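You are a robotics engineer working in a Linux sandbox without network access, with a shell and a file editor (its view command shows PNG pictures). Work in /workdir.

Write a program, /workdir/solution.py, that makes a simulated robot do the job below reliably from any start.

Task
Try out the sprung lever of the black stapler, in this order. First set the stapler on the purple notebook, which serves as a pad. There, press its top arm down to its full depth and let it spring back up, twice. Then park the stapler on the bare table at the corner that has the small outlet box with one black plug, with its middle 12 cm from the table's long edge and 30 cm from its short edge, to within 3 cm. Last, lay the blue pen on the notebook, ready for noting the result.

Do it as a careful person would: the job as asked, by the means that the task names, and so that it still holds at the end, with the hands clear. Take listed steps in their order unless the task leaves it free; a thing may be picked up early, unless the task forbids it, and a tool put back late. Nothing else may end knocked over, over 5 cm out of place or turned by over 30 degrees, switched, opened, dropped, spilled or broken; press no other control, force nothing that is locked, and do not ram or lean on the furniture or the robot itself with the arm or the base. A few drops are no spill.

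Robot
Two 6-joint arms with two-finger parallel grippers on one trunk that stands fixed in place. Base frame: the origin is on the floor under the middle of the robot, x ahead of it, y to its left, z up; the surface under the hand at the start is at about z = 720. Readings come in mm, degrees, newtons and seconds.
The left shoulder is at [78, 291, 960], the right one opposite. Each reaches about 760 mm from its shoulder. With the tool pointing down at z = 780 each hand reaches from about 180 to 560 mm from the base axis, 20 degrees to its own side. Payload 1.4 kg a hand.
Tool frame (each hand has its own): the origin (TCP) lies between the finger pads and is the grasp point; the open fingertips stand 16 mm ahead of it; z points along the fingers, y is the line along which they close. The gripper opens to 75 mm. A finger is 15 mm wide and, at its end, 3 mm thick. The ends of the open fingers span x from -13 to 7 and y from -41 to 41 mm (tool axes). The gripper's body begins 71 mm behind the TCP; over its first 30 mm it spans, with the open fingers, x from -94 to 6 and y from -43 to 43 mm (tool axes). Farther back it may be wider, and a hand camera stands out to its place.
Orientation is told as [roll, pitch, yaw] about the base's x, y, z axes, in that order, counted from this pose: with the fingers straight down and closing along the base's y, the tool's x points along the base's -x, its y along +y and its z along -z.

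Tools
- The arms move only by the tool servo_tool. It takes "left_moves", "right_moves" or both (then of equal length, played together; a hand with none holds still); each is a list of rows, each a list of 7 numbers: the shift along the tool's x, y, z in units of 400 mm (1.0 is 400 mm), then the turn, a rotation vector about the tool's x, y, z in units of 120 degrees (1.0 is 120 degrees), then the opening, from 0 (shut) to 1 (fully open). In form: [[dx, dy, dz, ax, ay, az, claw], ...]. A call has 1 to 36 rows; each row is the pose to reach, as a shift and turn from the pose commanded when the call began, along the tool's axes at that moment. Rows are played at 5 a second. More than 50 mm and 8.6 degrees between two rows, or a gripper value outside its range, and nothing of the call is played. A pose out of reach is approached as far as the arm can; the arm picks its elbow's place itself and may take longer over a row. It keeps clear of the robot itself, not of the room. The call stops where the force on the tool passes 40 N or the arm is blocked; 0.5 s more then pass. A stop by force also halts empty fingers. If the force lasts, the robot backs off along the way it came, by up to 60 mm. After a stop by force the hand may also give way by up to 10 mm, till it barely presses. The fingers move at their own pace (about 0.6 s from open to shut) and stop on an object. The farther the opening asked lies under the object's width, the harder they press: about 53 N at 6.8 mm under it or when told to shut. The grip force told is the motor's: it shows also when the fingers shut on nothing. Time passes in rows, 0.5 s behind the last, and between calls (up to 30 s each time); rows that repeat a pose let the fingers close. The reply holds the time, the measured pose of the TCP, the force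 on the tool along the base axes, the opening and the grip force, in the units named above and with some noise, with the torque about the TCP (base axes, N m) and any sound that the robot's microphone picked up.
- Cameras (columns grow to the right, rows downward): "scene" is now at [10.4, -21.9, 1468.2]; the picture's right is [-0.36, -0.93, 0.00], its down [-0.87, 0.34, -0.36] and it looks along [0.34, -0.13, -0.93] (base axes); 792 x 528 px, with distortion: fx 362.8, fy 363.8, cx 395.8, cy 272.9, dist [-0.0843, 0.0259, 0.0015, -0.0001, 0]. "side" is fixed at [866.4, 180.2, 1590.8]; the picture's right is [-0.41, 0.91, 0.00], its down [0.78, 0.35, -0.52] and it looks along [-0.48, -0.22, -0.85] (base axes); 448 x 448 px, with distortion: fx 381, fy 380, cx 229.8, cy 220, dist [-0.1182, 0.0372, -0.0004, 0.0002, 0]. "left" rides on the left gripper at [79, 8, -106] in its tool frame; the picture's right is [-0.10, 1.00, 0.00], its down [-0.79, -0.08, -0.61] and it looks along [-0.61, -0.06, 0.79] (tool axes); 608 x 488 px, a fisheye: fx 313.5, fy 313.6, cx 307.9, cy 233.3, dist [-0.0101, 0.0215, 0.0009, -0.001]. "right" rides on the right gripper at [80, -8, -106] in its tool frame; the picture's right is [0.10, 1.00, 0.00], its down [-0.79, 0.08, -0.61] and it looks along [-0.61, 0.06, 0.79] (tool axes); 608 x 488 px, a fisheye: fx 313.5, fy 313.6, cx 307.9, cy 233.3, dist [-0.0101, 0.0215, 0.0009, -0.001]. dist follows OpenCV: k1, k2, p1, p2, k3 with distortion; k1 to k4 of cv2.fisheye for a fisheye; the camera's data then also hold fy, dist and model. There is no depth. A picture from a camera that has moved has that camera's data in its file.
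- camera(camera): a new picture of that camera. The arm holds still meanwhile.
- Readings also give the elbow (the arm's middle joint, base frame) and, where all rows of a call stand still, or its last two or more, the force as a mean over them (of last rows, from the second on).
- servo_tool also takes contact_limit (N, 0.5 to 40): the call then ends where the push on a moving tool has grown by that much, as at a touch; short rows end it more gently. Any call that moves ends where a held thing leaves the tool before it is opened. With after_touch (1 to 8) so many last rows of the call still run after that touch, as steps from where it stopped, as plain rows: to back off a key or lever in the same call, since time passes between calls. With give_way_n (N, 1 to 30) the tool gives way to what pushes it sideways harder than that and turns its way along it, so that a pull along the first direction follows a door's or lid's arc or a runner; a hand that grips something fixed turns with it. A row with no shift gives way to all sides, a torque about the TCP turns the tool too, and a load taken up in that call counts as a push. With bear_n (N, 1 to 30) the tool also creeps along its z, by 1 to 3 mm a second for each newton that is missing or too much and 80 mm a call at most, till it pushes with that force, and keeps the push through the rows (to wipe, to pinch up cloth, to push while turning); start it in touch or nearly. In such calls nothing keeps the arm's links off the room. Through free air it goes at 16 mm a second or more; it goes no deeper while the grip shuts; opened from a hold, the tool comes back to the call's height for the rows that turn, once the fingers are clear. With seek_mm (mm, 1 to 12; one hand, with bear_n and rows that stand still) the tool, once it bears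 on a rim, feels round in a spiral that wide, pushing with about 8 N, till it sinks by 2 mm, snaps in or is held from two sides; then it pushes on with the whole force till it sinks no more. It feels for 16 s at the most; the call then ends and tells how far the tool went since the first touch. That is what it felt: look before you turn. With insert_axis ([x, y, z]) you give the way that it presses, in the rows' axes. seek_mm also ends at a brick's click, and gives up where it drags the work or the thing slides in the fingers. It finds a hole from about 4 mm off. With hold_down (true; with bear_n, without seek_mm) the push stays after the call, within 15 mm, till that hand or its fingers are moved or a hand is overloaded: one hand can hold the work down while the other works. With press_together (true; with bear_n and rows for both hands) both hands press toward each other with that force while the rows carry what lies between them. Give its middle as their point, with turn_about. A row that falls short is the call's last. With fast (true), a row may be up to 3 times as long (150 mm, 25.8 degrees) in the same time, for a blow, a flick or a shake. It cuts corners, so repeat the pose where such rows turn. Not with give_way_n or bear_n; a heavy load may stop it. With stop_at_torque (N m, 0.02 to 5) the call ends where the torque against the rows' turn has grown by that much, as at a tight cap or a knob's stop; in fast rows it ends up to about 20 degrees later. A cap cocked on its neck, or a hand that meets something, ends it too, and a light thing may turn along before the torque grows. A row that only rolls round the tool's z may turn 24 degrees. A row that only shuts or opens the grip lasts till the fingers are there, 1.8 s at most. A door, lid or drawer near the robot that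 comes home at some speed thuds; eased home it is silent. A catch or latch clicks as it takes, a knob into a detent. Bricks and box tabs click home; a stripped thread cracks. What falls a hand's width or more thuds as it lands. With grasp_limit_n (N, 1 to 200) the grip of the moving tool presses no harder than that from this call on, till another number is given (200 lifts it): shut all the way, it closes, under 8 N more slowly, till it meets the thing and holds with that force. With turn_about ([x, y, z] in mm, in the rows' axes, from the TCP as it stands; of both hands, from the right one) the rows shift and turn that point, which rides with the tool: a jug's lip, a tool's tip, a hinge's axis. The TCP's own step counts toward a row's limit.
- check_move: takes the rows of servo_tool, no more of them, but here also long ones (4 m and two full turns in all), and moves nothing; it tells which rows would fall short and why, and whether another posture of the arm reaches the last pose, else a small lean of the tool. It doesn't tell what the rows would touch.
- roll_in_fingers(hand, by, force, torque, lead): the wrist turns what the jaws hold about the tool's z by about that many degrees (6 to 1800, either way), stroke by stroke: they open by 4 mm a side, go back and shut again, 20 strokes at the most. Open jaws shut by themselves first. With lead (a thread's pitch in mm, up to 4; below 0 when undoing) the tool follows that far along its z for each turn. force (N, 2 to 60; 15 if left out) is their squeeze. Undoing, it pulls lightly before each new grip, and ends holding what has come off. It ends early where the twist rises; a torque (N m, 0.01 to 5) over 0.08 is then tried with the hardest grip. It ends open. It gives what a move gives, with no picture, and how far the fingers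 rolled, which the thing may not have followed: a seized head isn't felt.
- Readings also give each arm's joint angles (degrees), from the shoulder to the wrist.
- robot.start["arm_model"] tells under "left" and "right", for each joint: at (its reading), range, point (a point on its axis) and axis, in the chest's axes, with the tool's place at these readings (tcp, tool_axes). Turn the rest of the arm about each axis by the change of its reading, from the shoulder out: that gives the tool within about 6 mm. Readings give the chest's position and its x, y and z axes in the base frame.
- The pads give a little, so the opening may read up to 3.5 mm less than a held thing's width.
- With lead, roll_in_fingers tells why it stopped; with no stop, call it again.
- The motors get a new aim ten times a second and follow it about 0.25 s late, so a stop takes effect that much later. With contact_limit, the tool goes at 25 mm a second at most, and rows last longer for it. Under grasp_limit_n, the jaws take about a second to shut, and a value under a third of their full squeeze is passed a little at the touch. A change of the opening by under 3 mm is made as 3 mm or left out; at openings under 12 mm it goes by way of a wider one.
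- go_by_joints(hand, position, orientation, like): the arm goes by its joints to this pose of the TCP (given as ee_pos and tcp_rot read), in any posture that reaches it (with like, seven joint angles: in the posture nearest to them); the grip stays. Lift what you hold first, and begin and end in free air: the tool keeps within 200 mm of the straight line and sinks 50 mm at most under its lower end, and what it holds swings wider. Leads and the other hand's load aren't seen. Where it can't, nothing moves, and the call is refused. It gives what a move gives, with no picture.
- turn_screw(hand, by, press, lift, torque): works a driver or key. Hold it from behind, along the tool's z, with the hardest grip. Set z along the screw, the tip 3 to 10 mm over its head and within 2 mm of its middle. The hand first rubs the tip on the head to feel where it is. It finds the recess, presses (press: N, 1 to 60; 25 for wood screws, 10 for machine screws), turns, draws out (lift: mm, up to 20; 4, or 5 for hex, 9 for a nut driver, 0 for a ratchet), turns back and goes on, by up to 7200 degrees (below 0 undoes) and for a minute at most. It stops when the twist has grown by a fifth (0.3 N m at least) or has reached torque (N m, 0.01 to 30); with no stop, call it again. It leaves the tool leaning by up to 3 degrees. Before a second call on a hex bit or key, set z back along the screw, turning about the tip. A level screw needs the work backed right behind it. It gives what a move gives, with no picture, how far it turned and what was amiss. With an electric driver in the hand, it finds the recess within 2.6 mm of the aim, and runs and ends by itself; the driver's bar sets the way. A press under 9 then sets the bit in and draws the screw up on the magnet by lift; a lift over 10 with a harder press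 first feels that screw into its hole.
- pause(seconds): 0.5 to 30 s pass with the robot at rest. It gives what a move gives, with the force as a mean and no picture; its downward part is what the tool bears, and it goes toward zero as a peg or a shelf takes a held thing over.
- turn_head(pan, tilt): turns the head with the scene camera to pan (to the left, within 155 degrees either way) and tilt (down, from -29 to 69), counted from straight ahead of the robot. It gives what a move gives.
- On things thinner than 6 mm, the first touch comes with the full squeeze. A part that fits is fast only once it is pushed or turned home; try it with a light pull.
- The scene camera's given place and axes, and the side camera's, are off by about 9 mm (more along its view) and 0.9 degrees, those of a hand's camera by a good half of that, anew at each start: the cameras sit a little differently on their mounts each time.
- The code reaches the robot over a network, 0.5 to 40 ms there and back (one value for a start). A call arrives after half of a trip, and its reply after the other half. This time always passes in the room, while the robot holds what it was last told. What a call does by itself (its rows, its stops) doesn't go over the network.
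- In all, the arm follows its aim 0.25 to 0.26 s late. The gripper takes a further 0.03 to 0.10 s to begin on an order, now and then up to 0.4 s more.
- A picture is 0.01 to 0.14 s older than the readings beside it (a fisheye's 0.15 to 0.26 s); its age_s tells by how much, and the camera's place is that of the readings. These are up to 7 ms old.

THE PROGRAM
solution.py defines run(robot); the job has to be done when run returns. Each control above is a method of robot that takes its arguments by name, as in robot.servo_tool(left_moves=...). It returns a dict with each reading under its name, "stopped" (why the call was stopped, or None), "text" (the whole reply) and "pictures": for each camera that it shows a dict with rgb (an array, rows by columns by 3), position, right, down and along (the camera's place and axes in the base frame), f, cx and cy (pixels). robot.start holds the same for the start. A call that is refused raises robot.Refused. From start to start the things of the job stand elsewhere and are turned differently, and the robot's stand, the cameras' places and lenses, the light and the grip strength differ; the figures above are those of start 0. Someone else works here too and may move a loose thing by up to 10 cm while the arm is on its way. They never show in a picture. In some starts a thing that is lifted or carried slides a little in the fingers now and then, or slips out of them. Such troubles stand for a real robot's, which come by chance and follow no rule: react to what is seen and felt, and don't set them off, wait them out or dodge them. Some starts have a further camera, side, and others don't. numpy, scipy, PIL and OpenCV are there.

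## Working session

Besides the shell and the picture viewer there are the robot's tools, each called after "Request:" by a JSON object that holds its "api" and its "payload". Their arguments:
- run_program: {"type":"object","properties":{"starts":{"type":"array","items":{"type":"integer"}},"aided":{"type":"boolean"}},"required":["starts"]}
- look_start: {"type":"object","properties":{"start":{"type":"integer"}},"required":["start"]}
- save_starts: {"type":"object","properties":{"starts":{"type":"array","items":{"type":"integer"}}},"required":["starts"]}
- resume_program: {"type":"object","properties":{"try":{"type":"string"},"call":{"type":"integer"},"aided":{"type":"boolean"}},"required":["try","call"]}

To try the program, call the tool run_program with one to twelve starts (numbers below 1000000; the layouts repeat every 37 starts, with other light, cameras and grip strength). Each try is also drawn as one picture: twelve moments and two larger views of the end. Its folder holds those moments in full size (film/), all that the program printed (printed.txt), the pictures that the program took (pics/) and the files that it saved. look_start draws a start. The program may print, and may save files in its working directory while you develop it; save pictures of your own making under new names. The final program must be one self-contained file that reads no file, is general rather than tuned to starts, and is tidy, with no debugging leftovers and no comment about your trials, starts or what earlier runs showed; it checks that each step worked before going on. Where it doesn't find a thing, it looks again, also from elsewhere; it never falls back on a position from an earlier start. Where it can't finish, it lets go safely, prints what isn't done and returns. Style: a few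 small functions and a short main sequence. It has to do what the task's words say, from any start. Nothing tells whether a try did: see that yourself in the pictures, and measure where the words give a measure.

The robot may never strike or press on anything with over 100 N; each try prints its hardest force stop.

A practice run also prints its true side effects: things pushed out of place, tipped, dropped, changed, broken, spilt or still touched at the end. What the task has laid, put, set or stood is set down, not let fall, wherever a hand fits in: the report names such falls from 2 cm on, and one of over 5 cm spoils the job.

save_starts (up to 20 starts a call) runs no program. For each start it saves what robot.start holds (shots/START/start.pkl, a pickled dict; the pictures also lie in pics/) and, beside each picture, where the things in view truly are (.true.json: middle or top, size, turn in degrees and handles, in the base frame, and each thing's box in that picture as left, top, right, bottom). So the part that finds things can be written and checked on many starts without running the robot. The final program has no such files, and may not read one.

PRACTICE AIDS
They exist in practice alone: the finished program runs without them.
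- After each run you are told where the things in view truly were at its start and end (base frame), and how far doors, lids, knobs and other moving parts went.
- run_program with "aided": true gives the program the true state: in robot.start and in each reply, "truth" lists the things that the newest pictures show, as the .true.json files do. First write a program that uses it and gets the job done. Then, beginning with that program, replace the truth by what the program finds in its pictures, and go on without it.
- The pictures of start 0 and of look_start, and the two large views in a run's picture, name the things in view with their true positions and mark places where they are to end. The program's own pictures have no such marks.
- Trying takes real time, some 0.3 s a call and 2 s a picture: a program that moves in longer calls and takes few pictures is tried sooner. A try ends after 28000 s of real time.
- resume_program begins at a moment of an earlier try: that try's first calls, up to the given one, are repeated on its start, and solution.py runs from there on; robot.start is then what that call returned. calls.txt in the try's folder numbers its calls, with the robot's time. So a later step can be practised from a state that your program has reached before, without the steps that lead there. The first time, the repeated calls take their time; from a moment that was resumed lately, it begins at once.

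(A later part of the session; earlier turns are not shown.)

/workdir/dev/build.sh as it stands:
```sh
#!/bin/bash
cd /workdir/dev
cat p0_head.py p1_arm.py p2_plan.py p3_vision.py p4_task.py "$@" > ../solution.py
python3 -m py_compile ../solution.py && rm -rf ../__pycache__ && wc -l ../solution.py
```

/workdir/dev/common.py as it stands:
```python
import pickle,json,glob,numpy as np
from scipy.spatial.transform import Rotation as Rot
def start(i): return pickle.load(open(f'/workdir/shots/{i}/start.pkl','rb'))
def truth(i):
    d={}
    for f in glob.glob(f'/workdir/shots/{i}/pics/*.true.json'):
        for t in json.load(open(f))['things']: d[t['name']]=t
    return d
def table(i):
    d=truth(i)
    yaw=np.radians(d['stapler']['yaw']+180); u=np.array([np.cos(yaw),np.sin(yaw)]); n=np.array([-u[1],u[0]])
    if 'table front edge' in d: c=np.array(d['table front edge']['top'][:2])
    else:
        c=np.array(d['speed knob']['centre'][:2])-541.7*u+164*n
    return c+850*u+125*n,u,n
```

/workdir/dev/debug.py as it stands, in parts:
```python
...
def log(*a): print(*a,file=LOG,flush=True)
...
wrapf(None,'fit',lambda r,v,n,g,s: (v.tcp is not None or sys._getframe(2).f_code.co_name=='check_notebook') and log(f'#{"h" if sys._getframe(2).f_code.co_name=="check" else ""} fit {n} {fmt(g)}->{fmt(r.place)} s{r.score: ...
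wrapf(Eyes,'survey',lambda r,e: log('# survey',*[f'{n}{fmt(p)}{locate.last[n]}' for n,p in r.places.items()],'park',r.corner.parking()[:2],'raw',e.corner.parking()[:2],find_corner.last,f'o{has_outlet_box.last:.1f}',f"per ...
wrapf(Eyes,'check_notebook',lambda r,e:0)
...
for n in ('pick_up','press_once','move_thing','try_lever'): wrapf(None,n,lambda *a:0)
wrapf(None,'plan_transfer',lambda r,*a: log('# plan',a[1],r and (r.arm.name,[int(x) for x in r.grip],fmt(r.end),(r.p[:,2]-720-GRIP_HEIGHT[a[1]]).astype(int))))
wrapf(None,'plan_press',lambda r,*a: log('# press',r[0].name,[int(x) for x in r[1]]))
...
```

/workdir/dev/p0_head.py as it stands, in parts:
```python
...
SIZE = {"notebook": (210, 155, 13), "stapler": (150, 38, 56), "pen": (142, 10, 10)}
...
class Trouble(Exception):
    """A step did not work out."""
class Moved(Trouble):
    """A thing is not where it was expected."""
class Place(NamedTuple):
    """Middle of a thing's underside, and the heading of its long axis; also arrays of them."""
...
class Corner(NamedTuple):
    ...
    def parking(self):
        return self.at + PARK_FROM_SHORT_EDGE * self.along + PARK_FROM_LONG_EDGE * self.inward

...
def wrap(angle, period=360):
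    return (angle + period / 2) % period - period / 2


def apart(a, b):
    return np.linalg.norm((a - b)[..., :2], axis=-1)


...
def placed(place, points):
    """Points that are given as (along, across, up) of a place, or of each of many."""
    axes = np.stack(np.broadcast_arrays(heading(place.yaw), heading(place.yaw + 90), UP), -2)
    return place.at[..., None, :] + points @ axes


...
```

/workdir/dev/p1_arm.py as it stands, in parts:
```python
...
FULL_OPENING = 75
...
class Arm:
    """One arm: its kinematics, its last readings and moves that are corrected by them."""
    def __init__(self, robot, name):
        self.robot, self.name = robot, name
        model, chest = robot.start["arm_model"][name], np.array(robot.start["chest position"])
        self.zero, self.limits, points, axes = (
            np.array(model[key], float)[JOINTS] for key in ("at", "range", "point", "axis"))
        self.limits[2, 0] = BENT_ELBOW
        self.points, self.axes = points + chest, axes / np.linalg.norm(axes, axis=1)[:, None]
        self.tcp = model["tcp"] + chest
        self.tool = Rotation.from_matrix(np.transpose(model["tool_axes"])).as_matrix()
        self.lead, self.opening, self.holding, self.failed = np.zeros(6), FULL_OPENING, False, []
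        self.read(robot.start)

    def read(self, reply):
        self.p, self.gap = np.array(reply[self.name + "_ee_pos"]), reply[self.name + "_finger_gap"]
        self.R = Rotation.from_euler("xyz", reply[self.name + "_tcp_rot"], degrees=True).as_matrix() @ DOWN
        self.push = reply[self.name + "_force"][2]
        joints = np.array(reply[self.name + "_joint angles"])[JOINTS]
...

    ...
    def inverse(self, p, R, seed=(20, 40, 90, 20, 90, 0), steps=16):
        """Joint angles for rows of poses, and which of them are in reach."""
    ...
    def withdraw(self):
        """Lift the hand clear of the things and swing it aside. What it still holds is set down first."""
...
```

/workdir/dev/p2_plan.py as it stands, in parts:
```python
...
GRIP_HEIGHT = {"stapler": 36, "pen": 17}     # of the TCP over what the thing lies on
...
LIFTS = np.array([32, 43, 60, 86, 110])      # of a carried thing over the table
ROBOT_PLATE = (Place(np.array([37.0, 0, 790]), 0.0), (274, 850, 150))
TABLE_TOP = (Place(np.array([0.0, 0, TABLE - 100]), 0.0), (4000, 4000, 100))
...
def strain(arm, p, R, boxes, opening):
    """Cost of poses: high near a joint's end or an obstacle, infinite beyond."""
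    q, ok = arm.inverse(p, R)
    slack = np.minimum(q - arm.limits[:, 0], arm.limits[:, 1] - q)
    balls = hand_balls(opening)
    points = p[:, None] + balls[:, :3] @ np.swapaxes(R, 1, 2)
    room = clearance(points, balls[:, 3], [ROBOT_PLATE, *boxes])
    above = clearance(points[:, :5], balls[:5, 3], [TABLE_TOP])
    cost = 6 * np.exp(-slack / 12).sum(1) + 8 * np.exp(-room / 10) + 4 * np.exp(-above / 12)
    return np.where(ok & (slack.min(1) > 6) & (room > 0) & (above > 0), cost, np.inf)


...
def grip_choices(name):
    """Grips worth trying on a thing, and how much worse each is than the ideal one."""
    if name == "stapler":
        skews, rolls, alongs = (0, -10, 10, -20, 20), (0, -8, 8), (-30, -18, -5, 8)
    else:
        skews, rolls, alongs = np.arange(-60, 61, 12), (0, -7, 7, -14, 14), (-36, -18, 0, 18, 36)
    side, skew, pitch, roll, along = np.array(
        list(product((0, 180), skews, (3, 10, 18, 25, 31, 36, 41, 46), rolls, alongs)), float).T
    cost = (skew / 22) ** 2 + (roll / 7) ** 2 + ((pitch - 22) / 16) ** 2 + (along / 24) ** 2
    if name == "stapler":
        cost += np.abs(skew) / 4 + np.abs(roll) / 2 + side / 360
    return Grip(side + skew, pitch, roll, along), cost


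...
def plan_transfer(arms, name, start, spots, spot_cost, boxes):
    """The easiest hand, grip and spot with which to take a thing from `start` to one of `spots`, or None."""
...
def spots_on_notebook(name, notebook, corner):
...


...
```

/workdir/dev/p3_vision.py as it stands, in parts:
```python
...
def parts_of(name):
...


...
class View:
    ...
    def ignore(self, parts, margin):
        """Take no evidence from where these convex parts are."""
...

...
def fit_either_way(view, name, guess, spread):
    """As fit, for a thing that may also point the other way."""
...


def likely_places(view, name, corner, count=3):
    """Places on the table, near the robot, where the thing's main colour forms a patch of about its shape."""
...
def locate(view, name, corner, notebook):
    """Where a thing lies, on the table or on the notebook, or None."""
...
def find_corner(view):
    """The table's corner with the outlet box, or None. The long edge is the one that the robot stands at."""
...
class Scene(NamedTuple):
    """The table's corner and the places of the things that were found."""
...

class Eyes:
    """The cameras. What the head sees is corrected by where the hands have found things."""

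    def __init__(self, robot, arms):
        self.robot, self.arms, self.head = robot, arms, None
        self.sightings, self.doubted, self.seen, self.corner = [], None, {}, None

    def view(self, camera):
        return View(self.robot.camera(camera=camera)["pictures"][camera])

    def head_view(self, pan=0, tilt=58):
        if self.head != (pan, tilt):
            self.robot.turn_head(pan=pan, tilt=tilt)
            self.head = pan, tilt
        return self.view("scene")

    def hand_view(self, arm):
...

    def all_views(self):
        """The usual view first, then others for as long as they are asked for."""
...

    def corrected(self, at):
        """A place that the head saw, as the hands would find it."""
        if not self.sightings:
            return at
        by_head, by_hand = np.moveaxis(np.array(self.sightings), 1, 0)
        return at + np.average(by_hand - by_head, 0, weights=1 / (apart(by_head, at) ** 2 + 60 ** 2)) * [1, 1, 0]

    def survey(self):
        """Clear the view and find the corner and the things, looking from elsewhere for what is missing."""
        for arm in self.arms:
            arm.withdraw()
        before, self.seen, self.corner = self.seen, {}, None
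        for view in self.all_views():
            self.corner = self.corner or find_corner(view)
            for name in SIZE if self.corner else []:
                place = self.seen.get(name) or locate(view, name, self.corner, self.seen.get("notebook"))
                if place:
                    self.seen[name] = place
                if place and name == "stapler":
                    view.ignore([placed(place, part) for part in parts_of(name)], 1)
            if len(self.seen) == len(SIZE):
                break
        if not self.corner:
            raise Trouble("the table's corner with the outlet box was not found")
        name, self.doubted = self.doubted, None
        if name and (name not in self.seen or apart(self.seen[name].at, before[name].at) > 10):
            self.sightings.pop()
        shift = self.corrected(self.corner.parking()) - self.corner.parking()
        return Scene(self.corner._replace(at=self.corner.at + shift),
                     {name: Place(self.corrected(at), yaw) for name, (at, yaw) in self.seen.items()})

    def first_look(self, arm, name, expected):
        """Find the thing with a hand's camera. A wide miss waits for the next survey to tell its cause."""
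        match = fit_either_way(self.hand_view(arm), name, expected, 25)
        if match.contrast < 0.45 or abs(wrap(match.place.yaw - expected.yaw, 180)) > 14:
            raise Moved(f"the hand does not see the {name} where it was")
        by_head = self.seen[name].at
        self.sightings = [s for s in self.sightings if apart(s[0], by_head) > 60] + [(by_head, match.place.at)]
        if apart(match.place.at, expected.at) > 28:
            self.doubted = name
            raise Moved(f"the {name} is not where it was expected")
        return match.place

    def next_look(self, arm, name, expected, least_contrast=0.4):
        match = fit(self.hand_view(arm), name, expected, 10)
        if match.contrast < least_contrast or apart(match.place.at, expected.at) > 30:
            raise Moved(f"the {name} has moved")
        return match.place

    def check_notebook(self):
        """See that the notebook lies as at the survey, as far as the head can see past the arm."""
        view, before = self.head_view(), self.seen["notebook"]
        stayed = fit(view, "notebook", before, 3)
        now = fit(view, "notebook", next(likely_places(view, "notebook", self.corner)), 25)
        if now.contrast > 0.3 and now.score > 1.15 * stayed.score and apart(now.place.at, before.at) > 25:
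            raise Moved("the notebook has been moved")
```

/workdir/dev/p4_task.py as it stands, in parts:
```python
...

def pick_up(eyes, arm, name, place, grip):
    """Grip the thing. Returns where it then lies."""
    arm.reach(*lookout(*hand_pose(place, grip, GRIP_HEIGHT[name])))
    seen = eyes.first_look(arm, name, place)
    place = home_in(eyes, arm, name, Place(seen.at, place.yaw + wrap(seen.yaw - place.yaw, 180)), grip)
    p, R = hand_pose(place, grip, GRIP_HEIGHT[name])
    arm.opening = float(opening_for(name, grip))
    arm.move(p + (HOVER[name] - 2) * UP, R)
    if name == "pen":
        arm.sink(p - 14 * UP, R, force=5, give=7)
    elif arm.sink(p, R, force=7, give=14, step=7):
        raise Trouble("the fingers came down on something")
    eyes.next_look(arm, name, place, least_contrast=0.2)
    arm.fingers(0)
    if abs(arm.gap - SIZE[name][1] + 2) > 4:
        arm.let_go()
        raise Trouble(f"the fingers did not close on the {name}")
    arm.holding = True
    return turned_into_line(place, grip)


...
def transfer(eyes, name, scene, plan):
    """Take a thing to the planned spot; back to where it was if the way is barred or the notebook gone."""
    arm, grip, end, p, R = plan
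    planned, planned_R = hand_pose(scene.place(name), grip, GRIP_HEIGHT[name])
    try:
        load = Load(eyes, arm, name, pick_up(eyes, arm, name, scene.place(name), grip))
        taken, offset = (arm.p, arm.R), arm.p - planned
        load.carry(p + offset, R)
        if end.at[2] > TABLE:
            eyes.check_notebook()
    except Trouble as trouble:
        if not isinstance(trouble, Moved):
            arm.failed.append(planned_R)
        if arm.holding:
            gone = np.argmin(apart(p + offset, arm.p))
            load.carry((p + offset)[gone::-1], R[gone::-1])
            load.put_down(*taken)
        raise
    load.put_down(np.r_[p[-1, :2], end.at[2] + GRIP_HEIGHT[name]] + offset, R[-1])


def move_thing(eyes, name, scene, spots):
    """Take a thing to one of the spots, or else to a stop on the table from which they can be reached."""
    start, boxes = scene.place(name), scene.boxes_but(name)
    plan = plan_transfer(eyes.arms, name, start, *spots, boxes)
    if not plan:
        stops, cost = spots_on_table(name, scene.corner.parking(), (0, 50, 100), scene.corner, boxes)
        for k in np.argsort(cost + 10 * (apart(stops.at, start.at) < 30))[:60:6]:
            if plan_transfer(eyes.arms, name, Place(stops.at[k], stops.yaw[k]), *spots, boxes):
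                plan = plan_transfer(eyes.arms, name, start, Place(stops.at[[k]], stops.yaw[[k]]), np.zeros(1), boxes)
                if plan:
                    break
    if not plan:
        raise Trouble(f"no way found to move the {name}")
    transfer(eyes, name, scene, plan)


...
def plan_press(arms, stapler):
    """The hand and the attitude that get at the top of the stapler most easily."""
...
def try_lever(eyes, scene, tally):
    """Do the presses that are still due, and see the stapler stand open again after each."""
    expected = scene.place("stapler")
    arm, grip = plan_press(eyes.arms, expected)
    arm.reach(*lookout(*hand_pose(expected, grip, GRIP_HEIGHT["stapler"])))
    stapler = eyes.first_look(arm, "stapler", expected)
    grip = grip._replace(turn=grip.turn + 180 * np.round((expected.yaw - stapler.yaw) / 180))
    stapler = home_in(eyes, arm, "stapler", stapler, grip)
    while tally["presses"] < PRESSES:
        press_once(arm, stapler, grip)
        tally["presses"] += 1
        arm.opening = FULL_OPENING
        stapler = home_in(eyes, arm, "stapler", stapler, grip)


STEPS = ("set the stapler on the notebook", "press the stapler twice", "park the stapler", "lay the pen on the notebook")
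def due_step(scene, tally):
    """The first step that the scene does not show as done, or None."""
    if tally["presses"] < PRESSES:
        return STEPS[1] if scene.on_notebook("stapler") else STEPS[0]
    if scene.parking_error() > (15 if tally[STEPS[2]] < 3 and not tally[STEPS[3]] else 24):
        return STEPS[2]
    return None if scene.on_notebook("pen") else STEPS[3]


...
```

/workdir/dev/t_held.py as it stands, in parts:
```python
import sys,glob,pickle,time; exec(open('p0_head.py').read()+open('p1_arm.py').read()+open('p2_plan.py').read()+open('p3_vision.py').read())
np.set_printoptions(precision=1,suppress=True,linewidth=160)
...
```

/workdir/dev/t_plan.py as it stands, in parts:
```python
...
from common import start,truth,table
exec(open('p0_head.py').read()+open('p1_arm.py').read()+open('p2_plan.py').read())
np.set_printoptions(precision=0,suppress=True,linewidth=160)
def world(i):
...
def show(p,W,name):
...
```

```bash
cd /workdir/dev; cat > ed.py <<'EOF'
def sub(path, a, b, new):
    s=open(path).read(); i=s.index(a); j=s.index(b,i) if b else len(s)
    open(path,'w').write(s[:i]+new+s[j:])
def rep(path, a, b):
    s=open(path).read(); assert s.count(a)==1,(a,s.count(a)); open(path,'w').write(s.replace(a,b))
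EOF
python3 - <<'EOF'
from ed import *
rep('p1_arm.py','''        self.lead, self.opening, self.holding, self.failed = np.zeros(6), FULL_OPENING, False, []
''','''        self.lead, self.opening, self.holding = np.zeros(6), FULL_OPENING, False
        self.bias = np.zeros(3)     # from where the head sees a thing to where this hand finds it
        self.failed = []            # attitudes in which a grip went wrong
''')
rep('p2_plan.py','''    """Cost of poses: high near a joint's end or an obstacle, infinite beyond."""
    q, ok = arm.inverse(p, R)''','''    """Cost of poses, as the head would see them: high near a joint's end or an obstacle, infinite beyond."""
    q, ok = arm.inverse(p + arm.bias, R)''')
rep('p2_plan.py','[ROBOT_PLATE, *boxes])','[(Place(PLATE_AT - arm.bias, 0.0), PLATE_SIZE), *boxes])')
rep('p2_plan.py','ROBOT_PLATE = (Place(np.array([37.0, 0, 790]), 0.0), (274, 850, 150))','PLATE_AT, PLATE_SIZE = np.array([37.0, 0, 790]), (274, 850, 150)      # the robot\'s own, under its shoulders')
rep('p2_plan.py','(-36, -18, 0, 18, 36)','(-52, -36, -18, 0, 18, 36, 52)')
rep('p2_plan.py','(3, 10, 18, 25, 31, 36, 41, 46)','(3, 10, 18, 25, 31, 36, 41, 45, 49)')
sub('p3_vision.py','class Eyes:','    def view(self','''class Eyes:
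    """The cameras. The hands' looks also tell how each arm's readings differ from what the head sees."""

    def __init__(self, robot, arms):
        self.robot, self.arms, self.head = robot, arms, None
        self.scene, self.doubt, self.unchecked = None, None, set(arms)

''')
sub('p3_vision.py','    def corrected(self','    def next_look','''    def survey(self):
        """Clear the view and find the corner and the things, looking from elsewhere for what is missing."""
        for arm in self.arms:
            arm.withdraw()
        corner, places = None, {}
        for view in self.all_views():
            corner = corner or find_corner(view)
            for name in SIZE if corner else []:
                place = places.get(name) or locate(view, name, corner, places.get("notebook"))
                if place:
                    places[name] = place
                if place and name == "stapler":
                    view.ignore([placed(place, part) for part in parts_of(name)], 1)
            if len(places) == len(SIZE):
                break
        if not corner:
            raise Trouble("the table's corner with the outlet box was not found")
        if self.doubt:
            (arm, name, miss), self.doubt = self.doubt, None
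            if name in places and apart(places[name].at, self.scene.place(name).at) < 10:
                self.correct(arm, miss)
        self.scene = Scene(corner, places)
        return self.scene

    def correct(self, arm, miss):
        self.unchecked.discard(arm)
        for each in {arm} | self.unchecked:
            each.bias = each.bias + miss

    def expected(self, arm, name):
        at, yaw = self.scene.place(name)
        return Place(at + arm.bias, yaw)

    def first_look(self, arm, name):
        """Find the thing with a hand's camera. A wide miss waits for the next survey to tell its cause."""
        expected = self.expected(arm, name)
        match = fit_either_way(self.hand_view(arm), name, expected, 25)
        if match.contrast < 0.45 or abs(wrap(match.place.yaw - expected.yaw, 180)) > 14:
            raise Moved(f"the hand does not see the {name} where it was")
        miss = match.place.at - expected.at
        if np.linalg.norm(miss) > 32:
            self.doubt = arm, name, miss
            raise Moved(f"the {name} is not where it was expected")
        self.correct(arm, miss)
        return match.place

''')
rep('p3_vision.py','''self.head_view(), self.seen["notebook"]''','''self.head_view(), self.scene.place("notebook")''')
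rep('p3_vision.py','likely_places(view, "notebook", self.corner)','likely_places(view, "notebook", self.scene.corner)')
rep('p4_task.py','''def pick_up(eyes, arm, name, place, grip):
    """Grip the thing. Returns where it then lies."""
''','''def pick_up(eyes, arm, name, grip):
    """Grip the thing. Returns where it then lies."""
    place = eyes.expected(arm, name)
''')
rep('p4_task.py','seen = eyes.first_look(arm, name, place)','seen = eyes.first_look(arm, name)')
rep('p4_task.py','pick_up(eyes, arm, name, scene.place(name), grip)','pick_up(eyes, arm, name, grip)')
rep('p4_task.py','''    expected = scene.place("stapler")
    arm, grip = plan_press(eyes.arms, expected)
''','''    arm, grip = plan_press(eyes.arms, scene.place("stapler"))
    expected = eyes.expected(arm, "stapler")
''')
rep('p4_task.py','eyes.first_look(arm, "stapler", expected)','eyes.first_look(arm, "stapler")')
rep('p4_task.py','''    if not plan:
        raise Trouble(f"no way found to move the {name}")
''','''    if not plan:
        for arm in eyes.arms:       # the head may overrate the distance; a hand's look will tell
            toward = (arm.points[0] - start.at) * [1, 1, 0]
            arm.bias = arm.bias + 12 * toward / np.linalg.norm(toward)
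        raise Trouble(f"no way found to move the {name}")
''')
rep('p4_task.py','(15 if tally[STEPS[2]] < 3 and not tally[STEPS[3]] else 24)','(12 if tally[STEPS[2]] < 3 and not tally[STEPS[3]] else 20)')
rep('debug.py',"'park',r.corner.parking()[:2],'raw',e.corner.parking()[:2],","'park',r.corner.parking()[:2],'bias',*[a.bias[:2] for a in e.arms],")
rep('debug.py',"{locate.last[n]}","{[float(v) for v in sorted(locate.last[n])[::-1][:2]]}")
rep('debug.py',"(r.p[:,2]-720-GRIP_HEIGHT[a[1]]).astype(int))","int(r.p[:,2].max()-720-GRIP_HEIGHT[a[1]]))")
EOF
cat > t_reach.py <<'EOF'
from t_plan import *
for i in (11,23,0,1,15,18,19,25):
    rb=types.SimpleNamespace(start=start(i)); arms=[Arm(rb,'left'),Arm(rb,'right')]
    W,co=world(i); W['stapler']=Place(co.parking(),45.); out=[]; t=time.time()
    r=(W['pen'].at-[78,291,720]); r/=np.linalg.norm(r); p0=W['pen']
    for d in (0,15,30,45):
        W['pen']=Place(p0.at+d*r,p0.yaw)
        c=plan_transfer(arms,'pen',W['pen'],*spots_on_notebook('pen',W['notebook'],co),[(W[k],SIZE[k]) for k in W if k!='pen']); out.append(show(c,W,'pen'))
    print(i,' | '.join(out),f'{(time.time()-t)/4:.0f}s')
EOF
python3 t_reach.py
```

```text
11 l 168,45,0,36 e35 y120 l86 m36 | l 168,45,0,52 e36 y108 l86 m37 | l 168,49,0,52 e34 y108 l86 m35 | NONE 1s
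23 l 60,45,7,0 e44 y-84 l86 m44 | l 60,49,7,0 e40 y-84 l86 m41 | l 60,49,14,0 e36 y-84 l86 m38 | NONE 1s
0 l 180,41,0,18 e41 y72 l86 m41 | l 180,45,0,18 e40 y72 l86 m40 | l 180,45,0,36 e43 y72 l86 m43 | l 168,49,0,36 e42 y72 l86 m42 1s
1 l -12,41,0,-18 e55 y-108 l86 m55 | l -12,41,0,-18 e45 y-108 l86 m44 | l -12,45,0,-18 e43 y-108 l86 m43 | l -12,45,0,-36 e42 y-108 l86 m43 1s
15 l -24,36,-7,0 e50 y-108 l86 m45 | l -36,41,0,0 e49 y-108 l86 m45 | l -36,41,-7,-18 e51 y-108 l86 m47 | l -48,45,0,-18 e48 y-108 l86 m46 2s
18 l 204,36,7,0 e53 y96 l86 m52 | l 204,41,7,0 e49 y96 l86 m49 | l 216,41,7,0 e50 y96 l86 m50 | l 216,45,7,0 e47 y96 l86 m47 2s
19 l 24,36,0,0 e59 y-72 l86 m50 | l 24,36,7,0 e65 y-72 l86 m50 | l 24,36,7,0 e57 y-72 l86 m50 | l 24,41,7,0 e51 y-84 l86 m46 3s
25 l 168,41,-7,18 e47 y144 l86 m47 | l 156,41,-7,18 e41 y144 l86 m41 | l 156,45,-7,18 e39 y132 l86 m39 | l 156,45,-7,36 e34 y132 l86 m35 2s
```

```bash
cd /workdir/dev; ./build.sh debug.py; cat > goal.py <<'EOF'
"""goal.py START X Y ... : parking error of the true end position, along the table's axes"""
import sys,numpy as np
from common import table
a=[int(v) for v in sys.argv[1:]]
for s,x,y in zip(a[::3],a[1::3],a[2::3]):
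    C,u,n=table(s%37); d=C-[x,y]; print(s,'from short/long edge',int(round(d@u)),int(round(d@n)),'err',int(round(np.hypot(d@u-300,d@n-120))))
EOF
cat > brief.py <<'EOF'
import sys,glob,re
for run in sorted(glob.glob(f'/workdir/runs/{sys.argv[1]}_*'),key=lambda r:int(r.split('start')[1])):
    out=[]; n=-1; hmin=1
    for l in open(run+'/log.txt'):
        if l.startswith('PIC'): n=int(l.split()[1])
        elif l.startswith('!!'): out.append(f'[{n}]'+l[2:90].strip())
        elif l.startswith('# slide'): 
            if not out or 'slide' not in out[-1]: out.append(f'[{n}]'+l[2:].strip())
        elif l.startswith('#h'): hmin=min(hmin,float(re.search(r' c(\S+)',l)[1]))
        elif l.startswith('# plan') and 'None' not in l: m=re.search(r"plan (\w)\w+ \('(\w)\w+', (\[.*\])",l); out.append(m[1]+m[2]+m[3].replace(' ',''))
        elif l.startswith('# survey') and 'perr' in l: pe=int(l.split('perr')[1]); out.append(f'e{pe}') if pe<60 and f'e{pe}' not in out[-2:] else 0
    print(run.split('_')[-1],' '.join(out),'hmin',hmin)
EOF
```

```text
1048 ../solution.py
```

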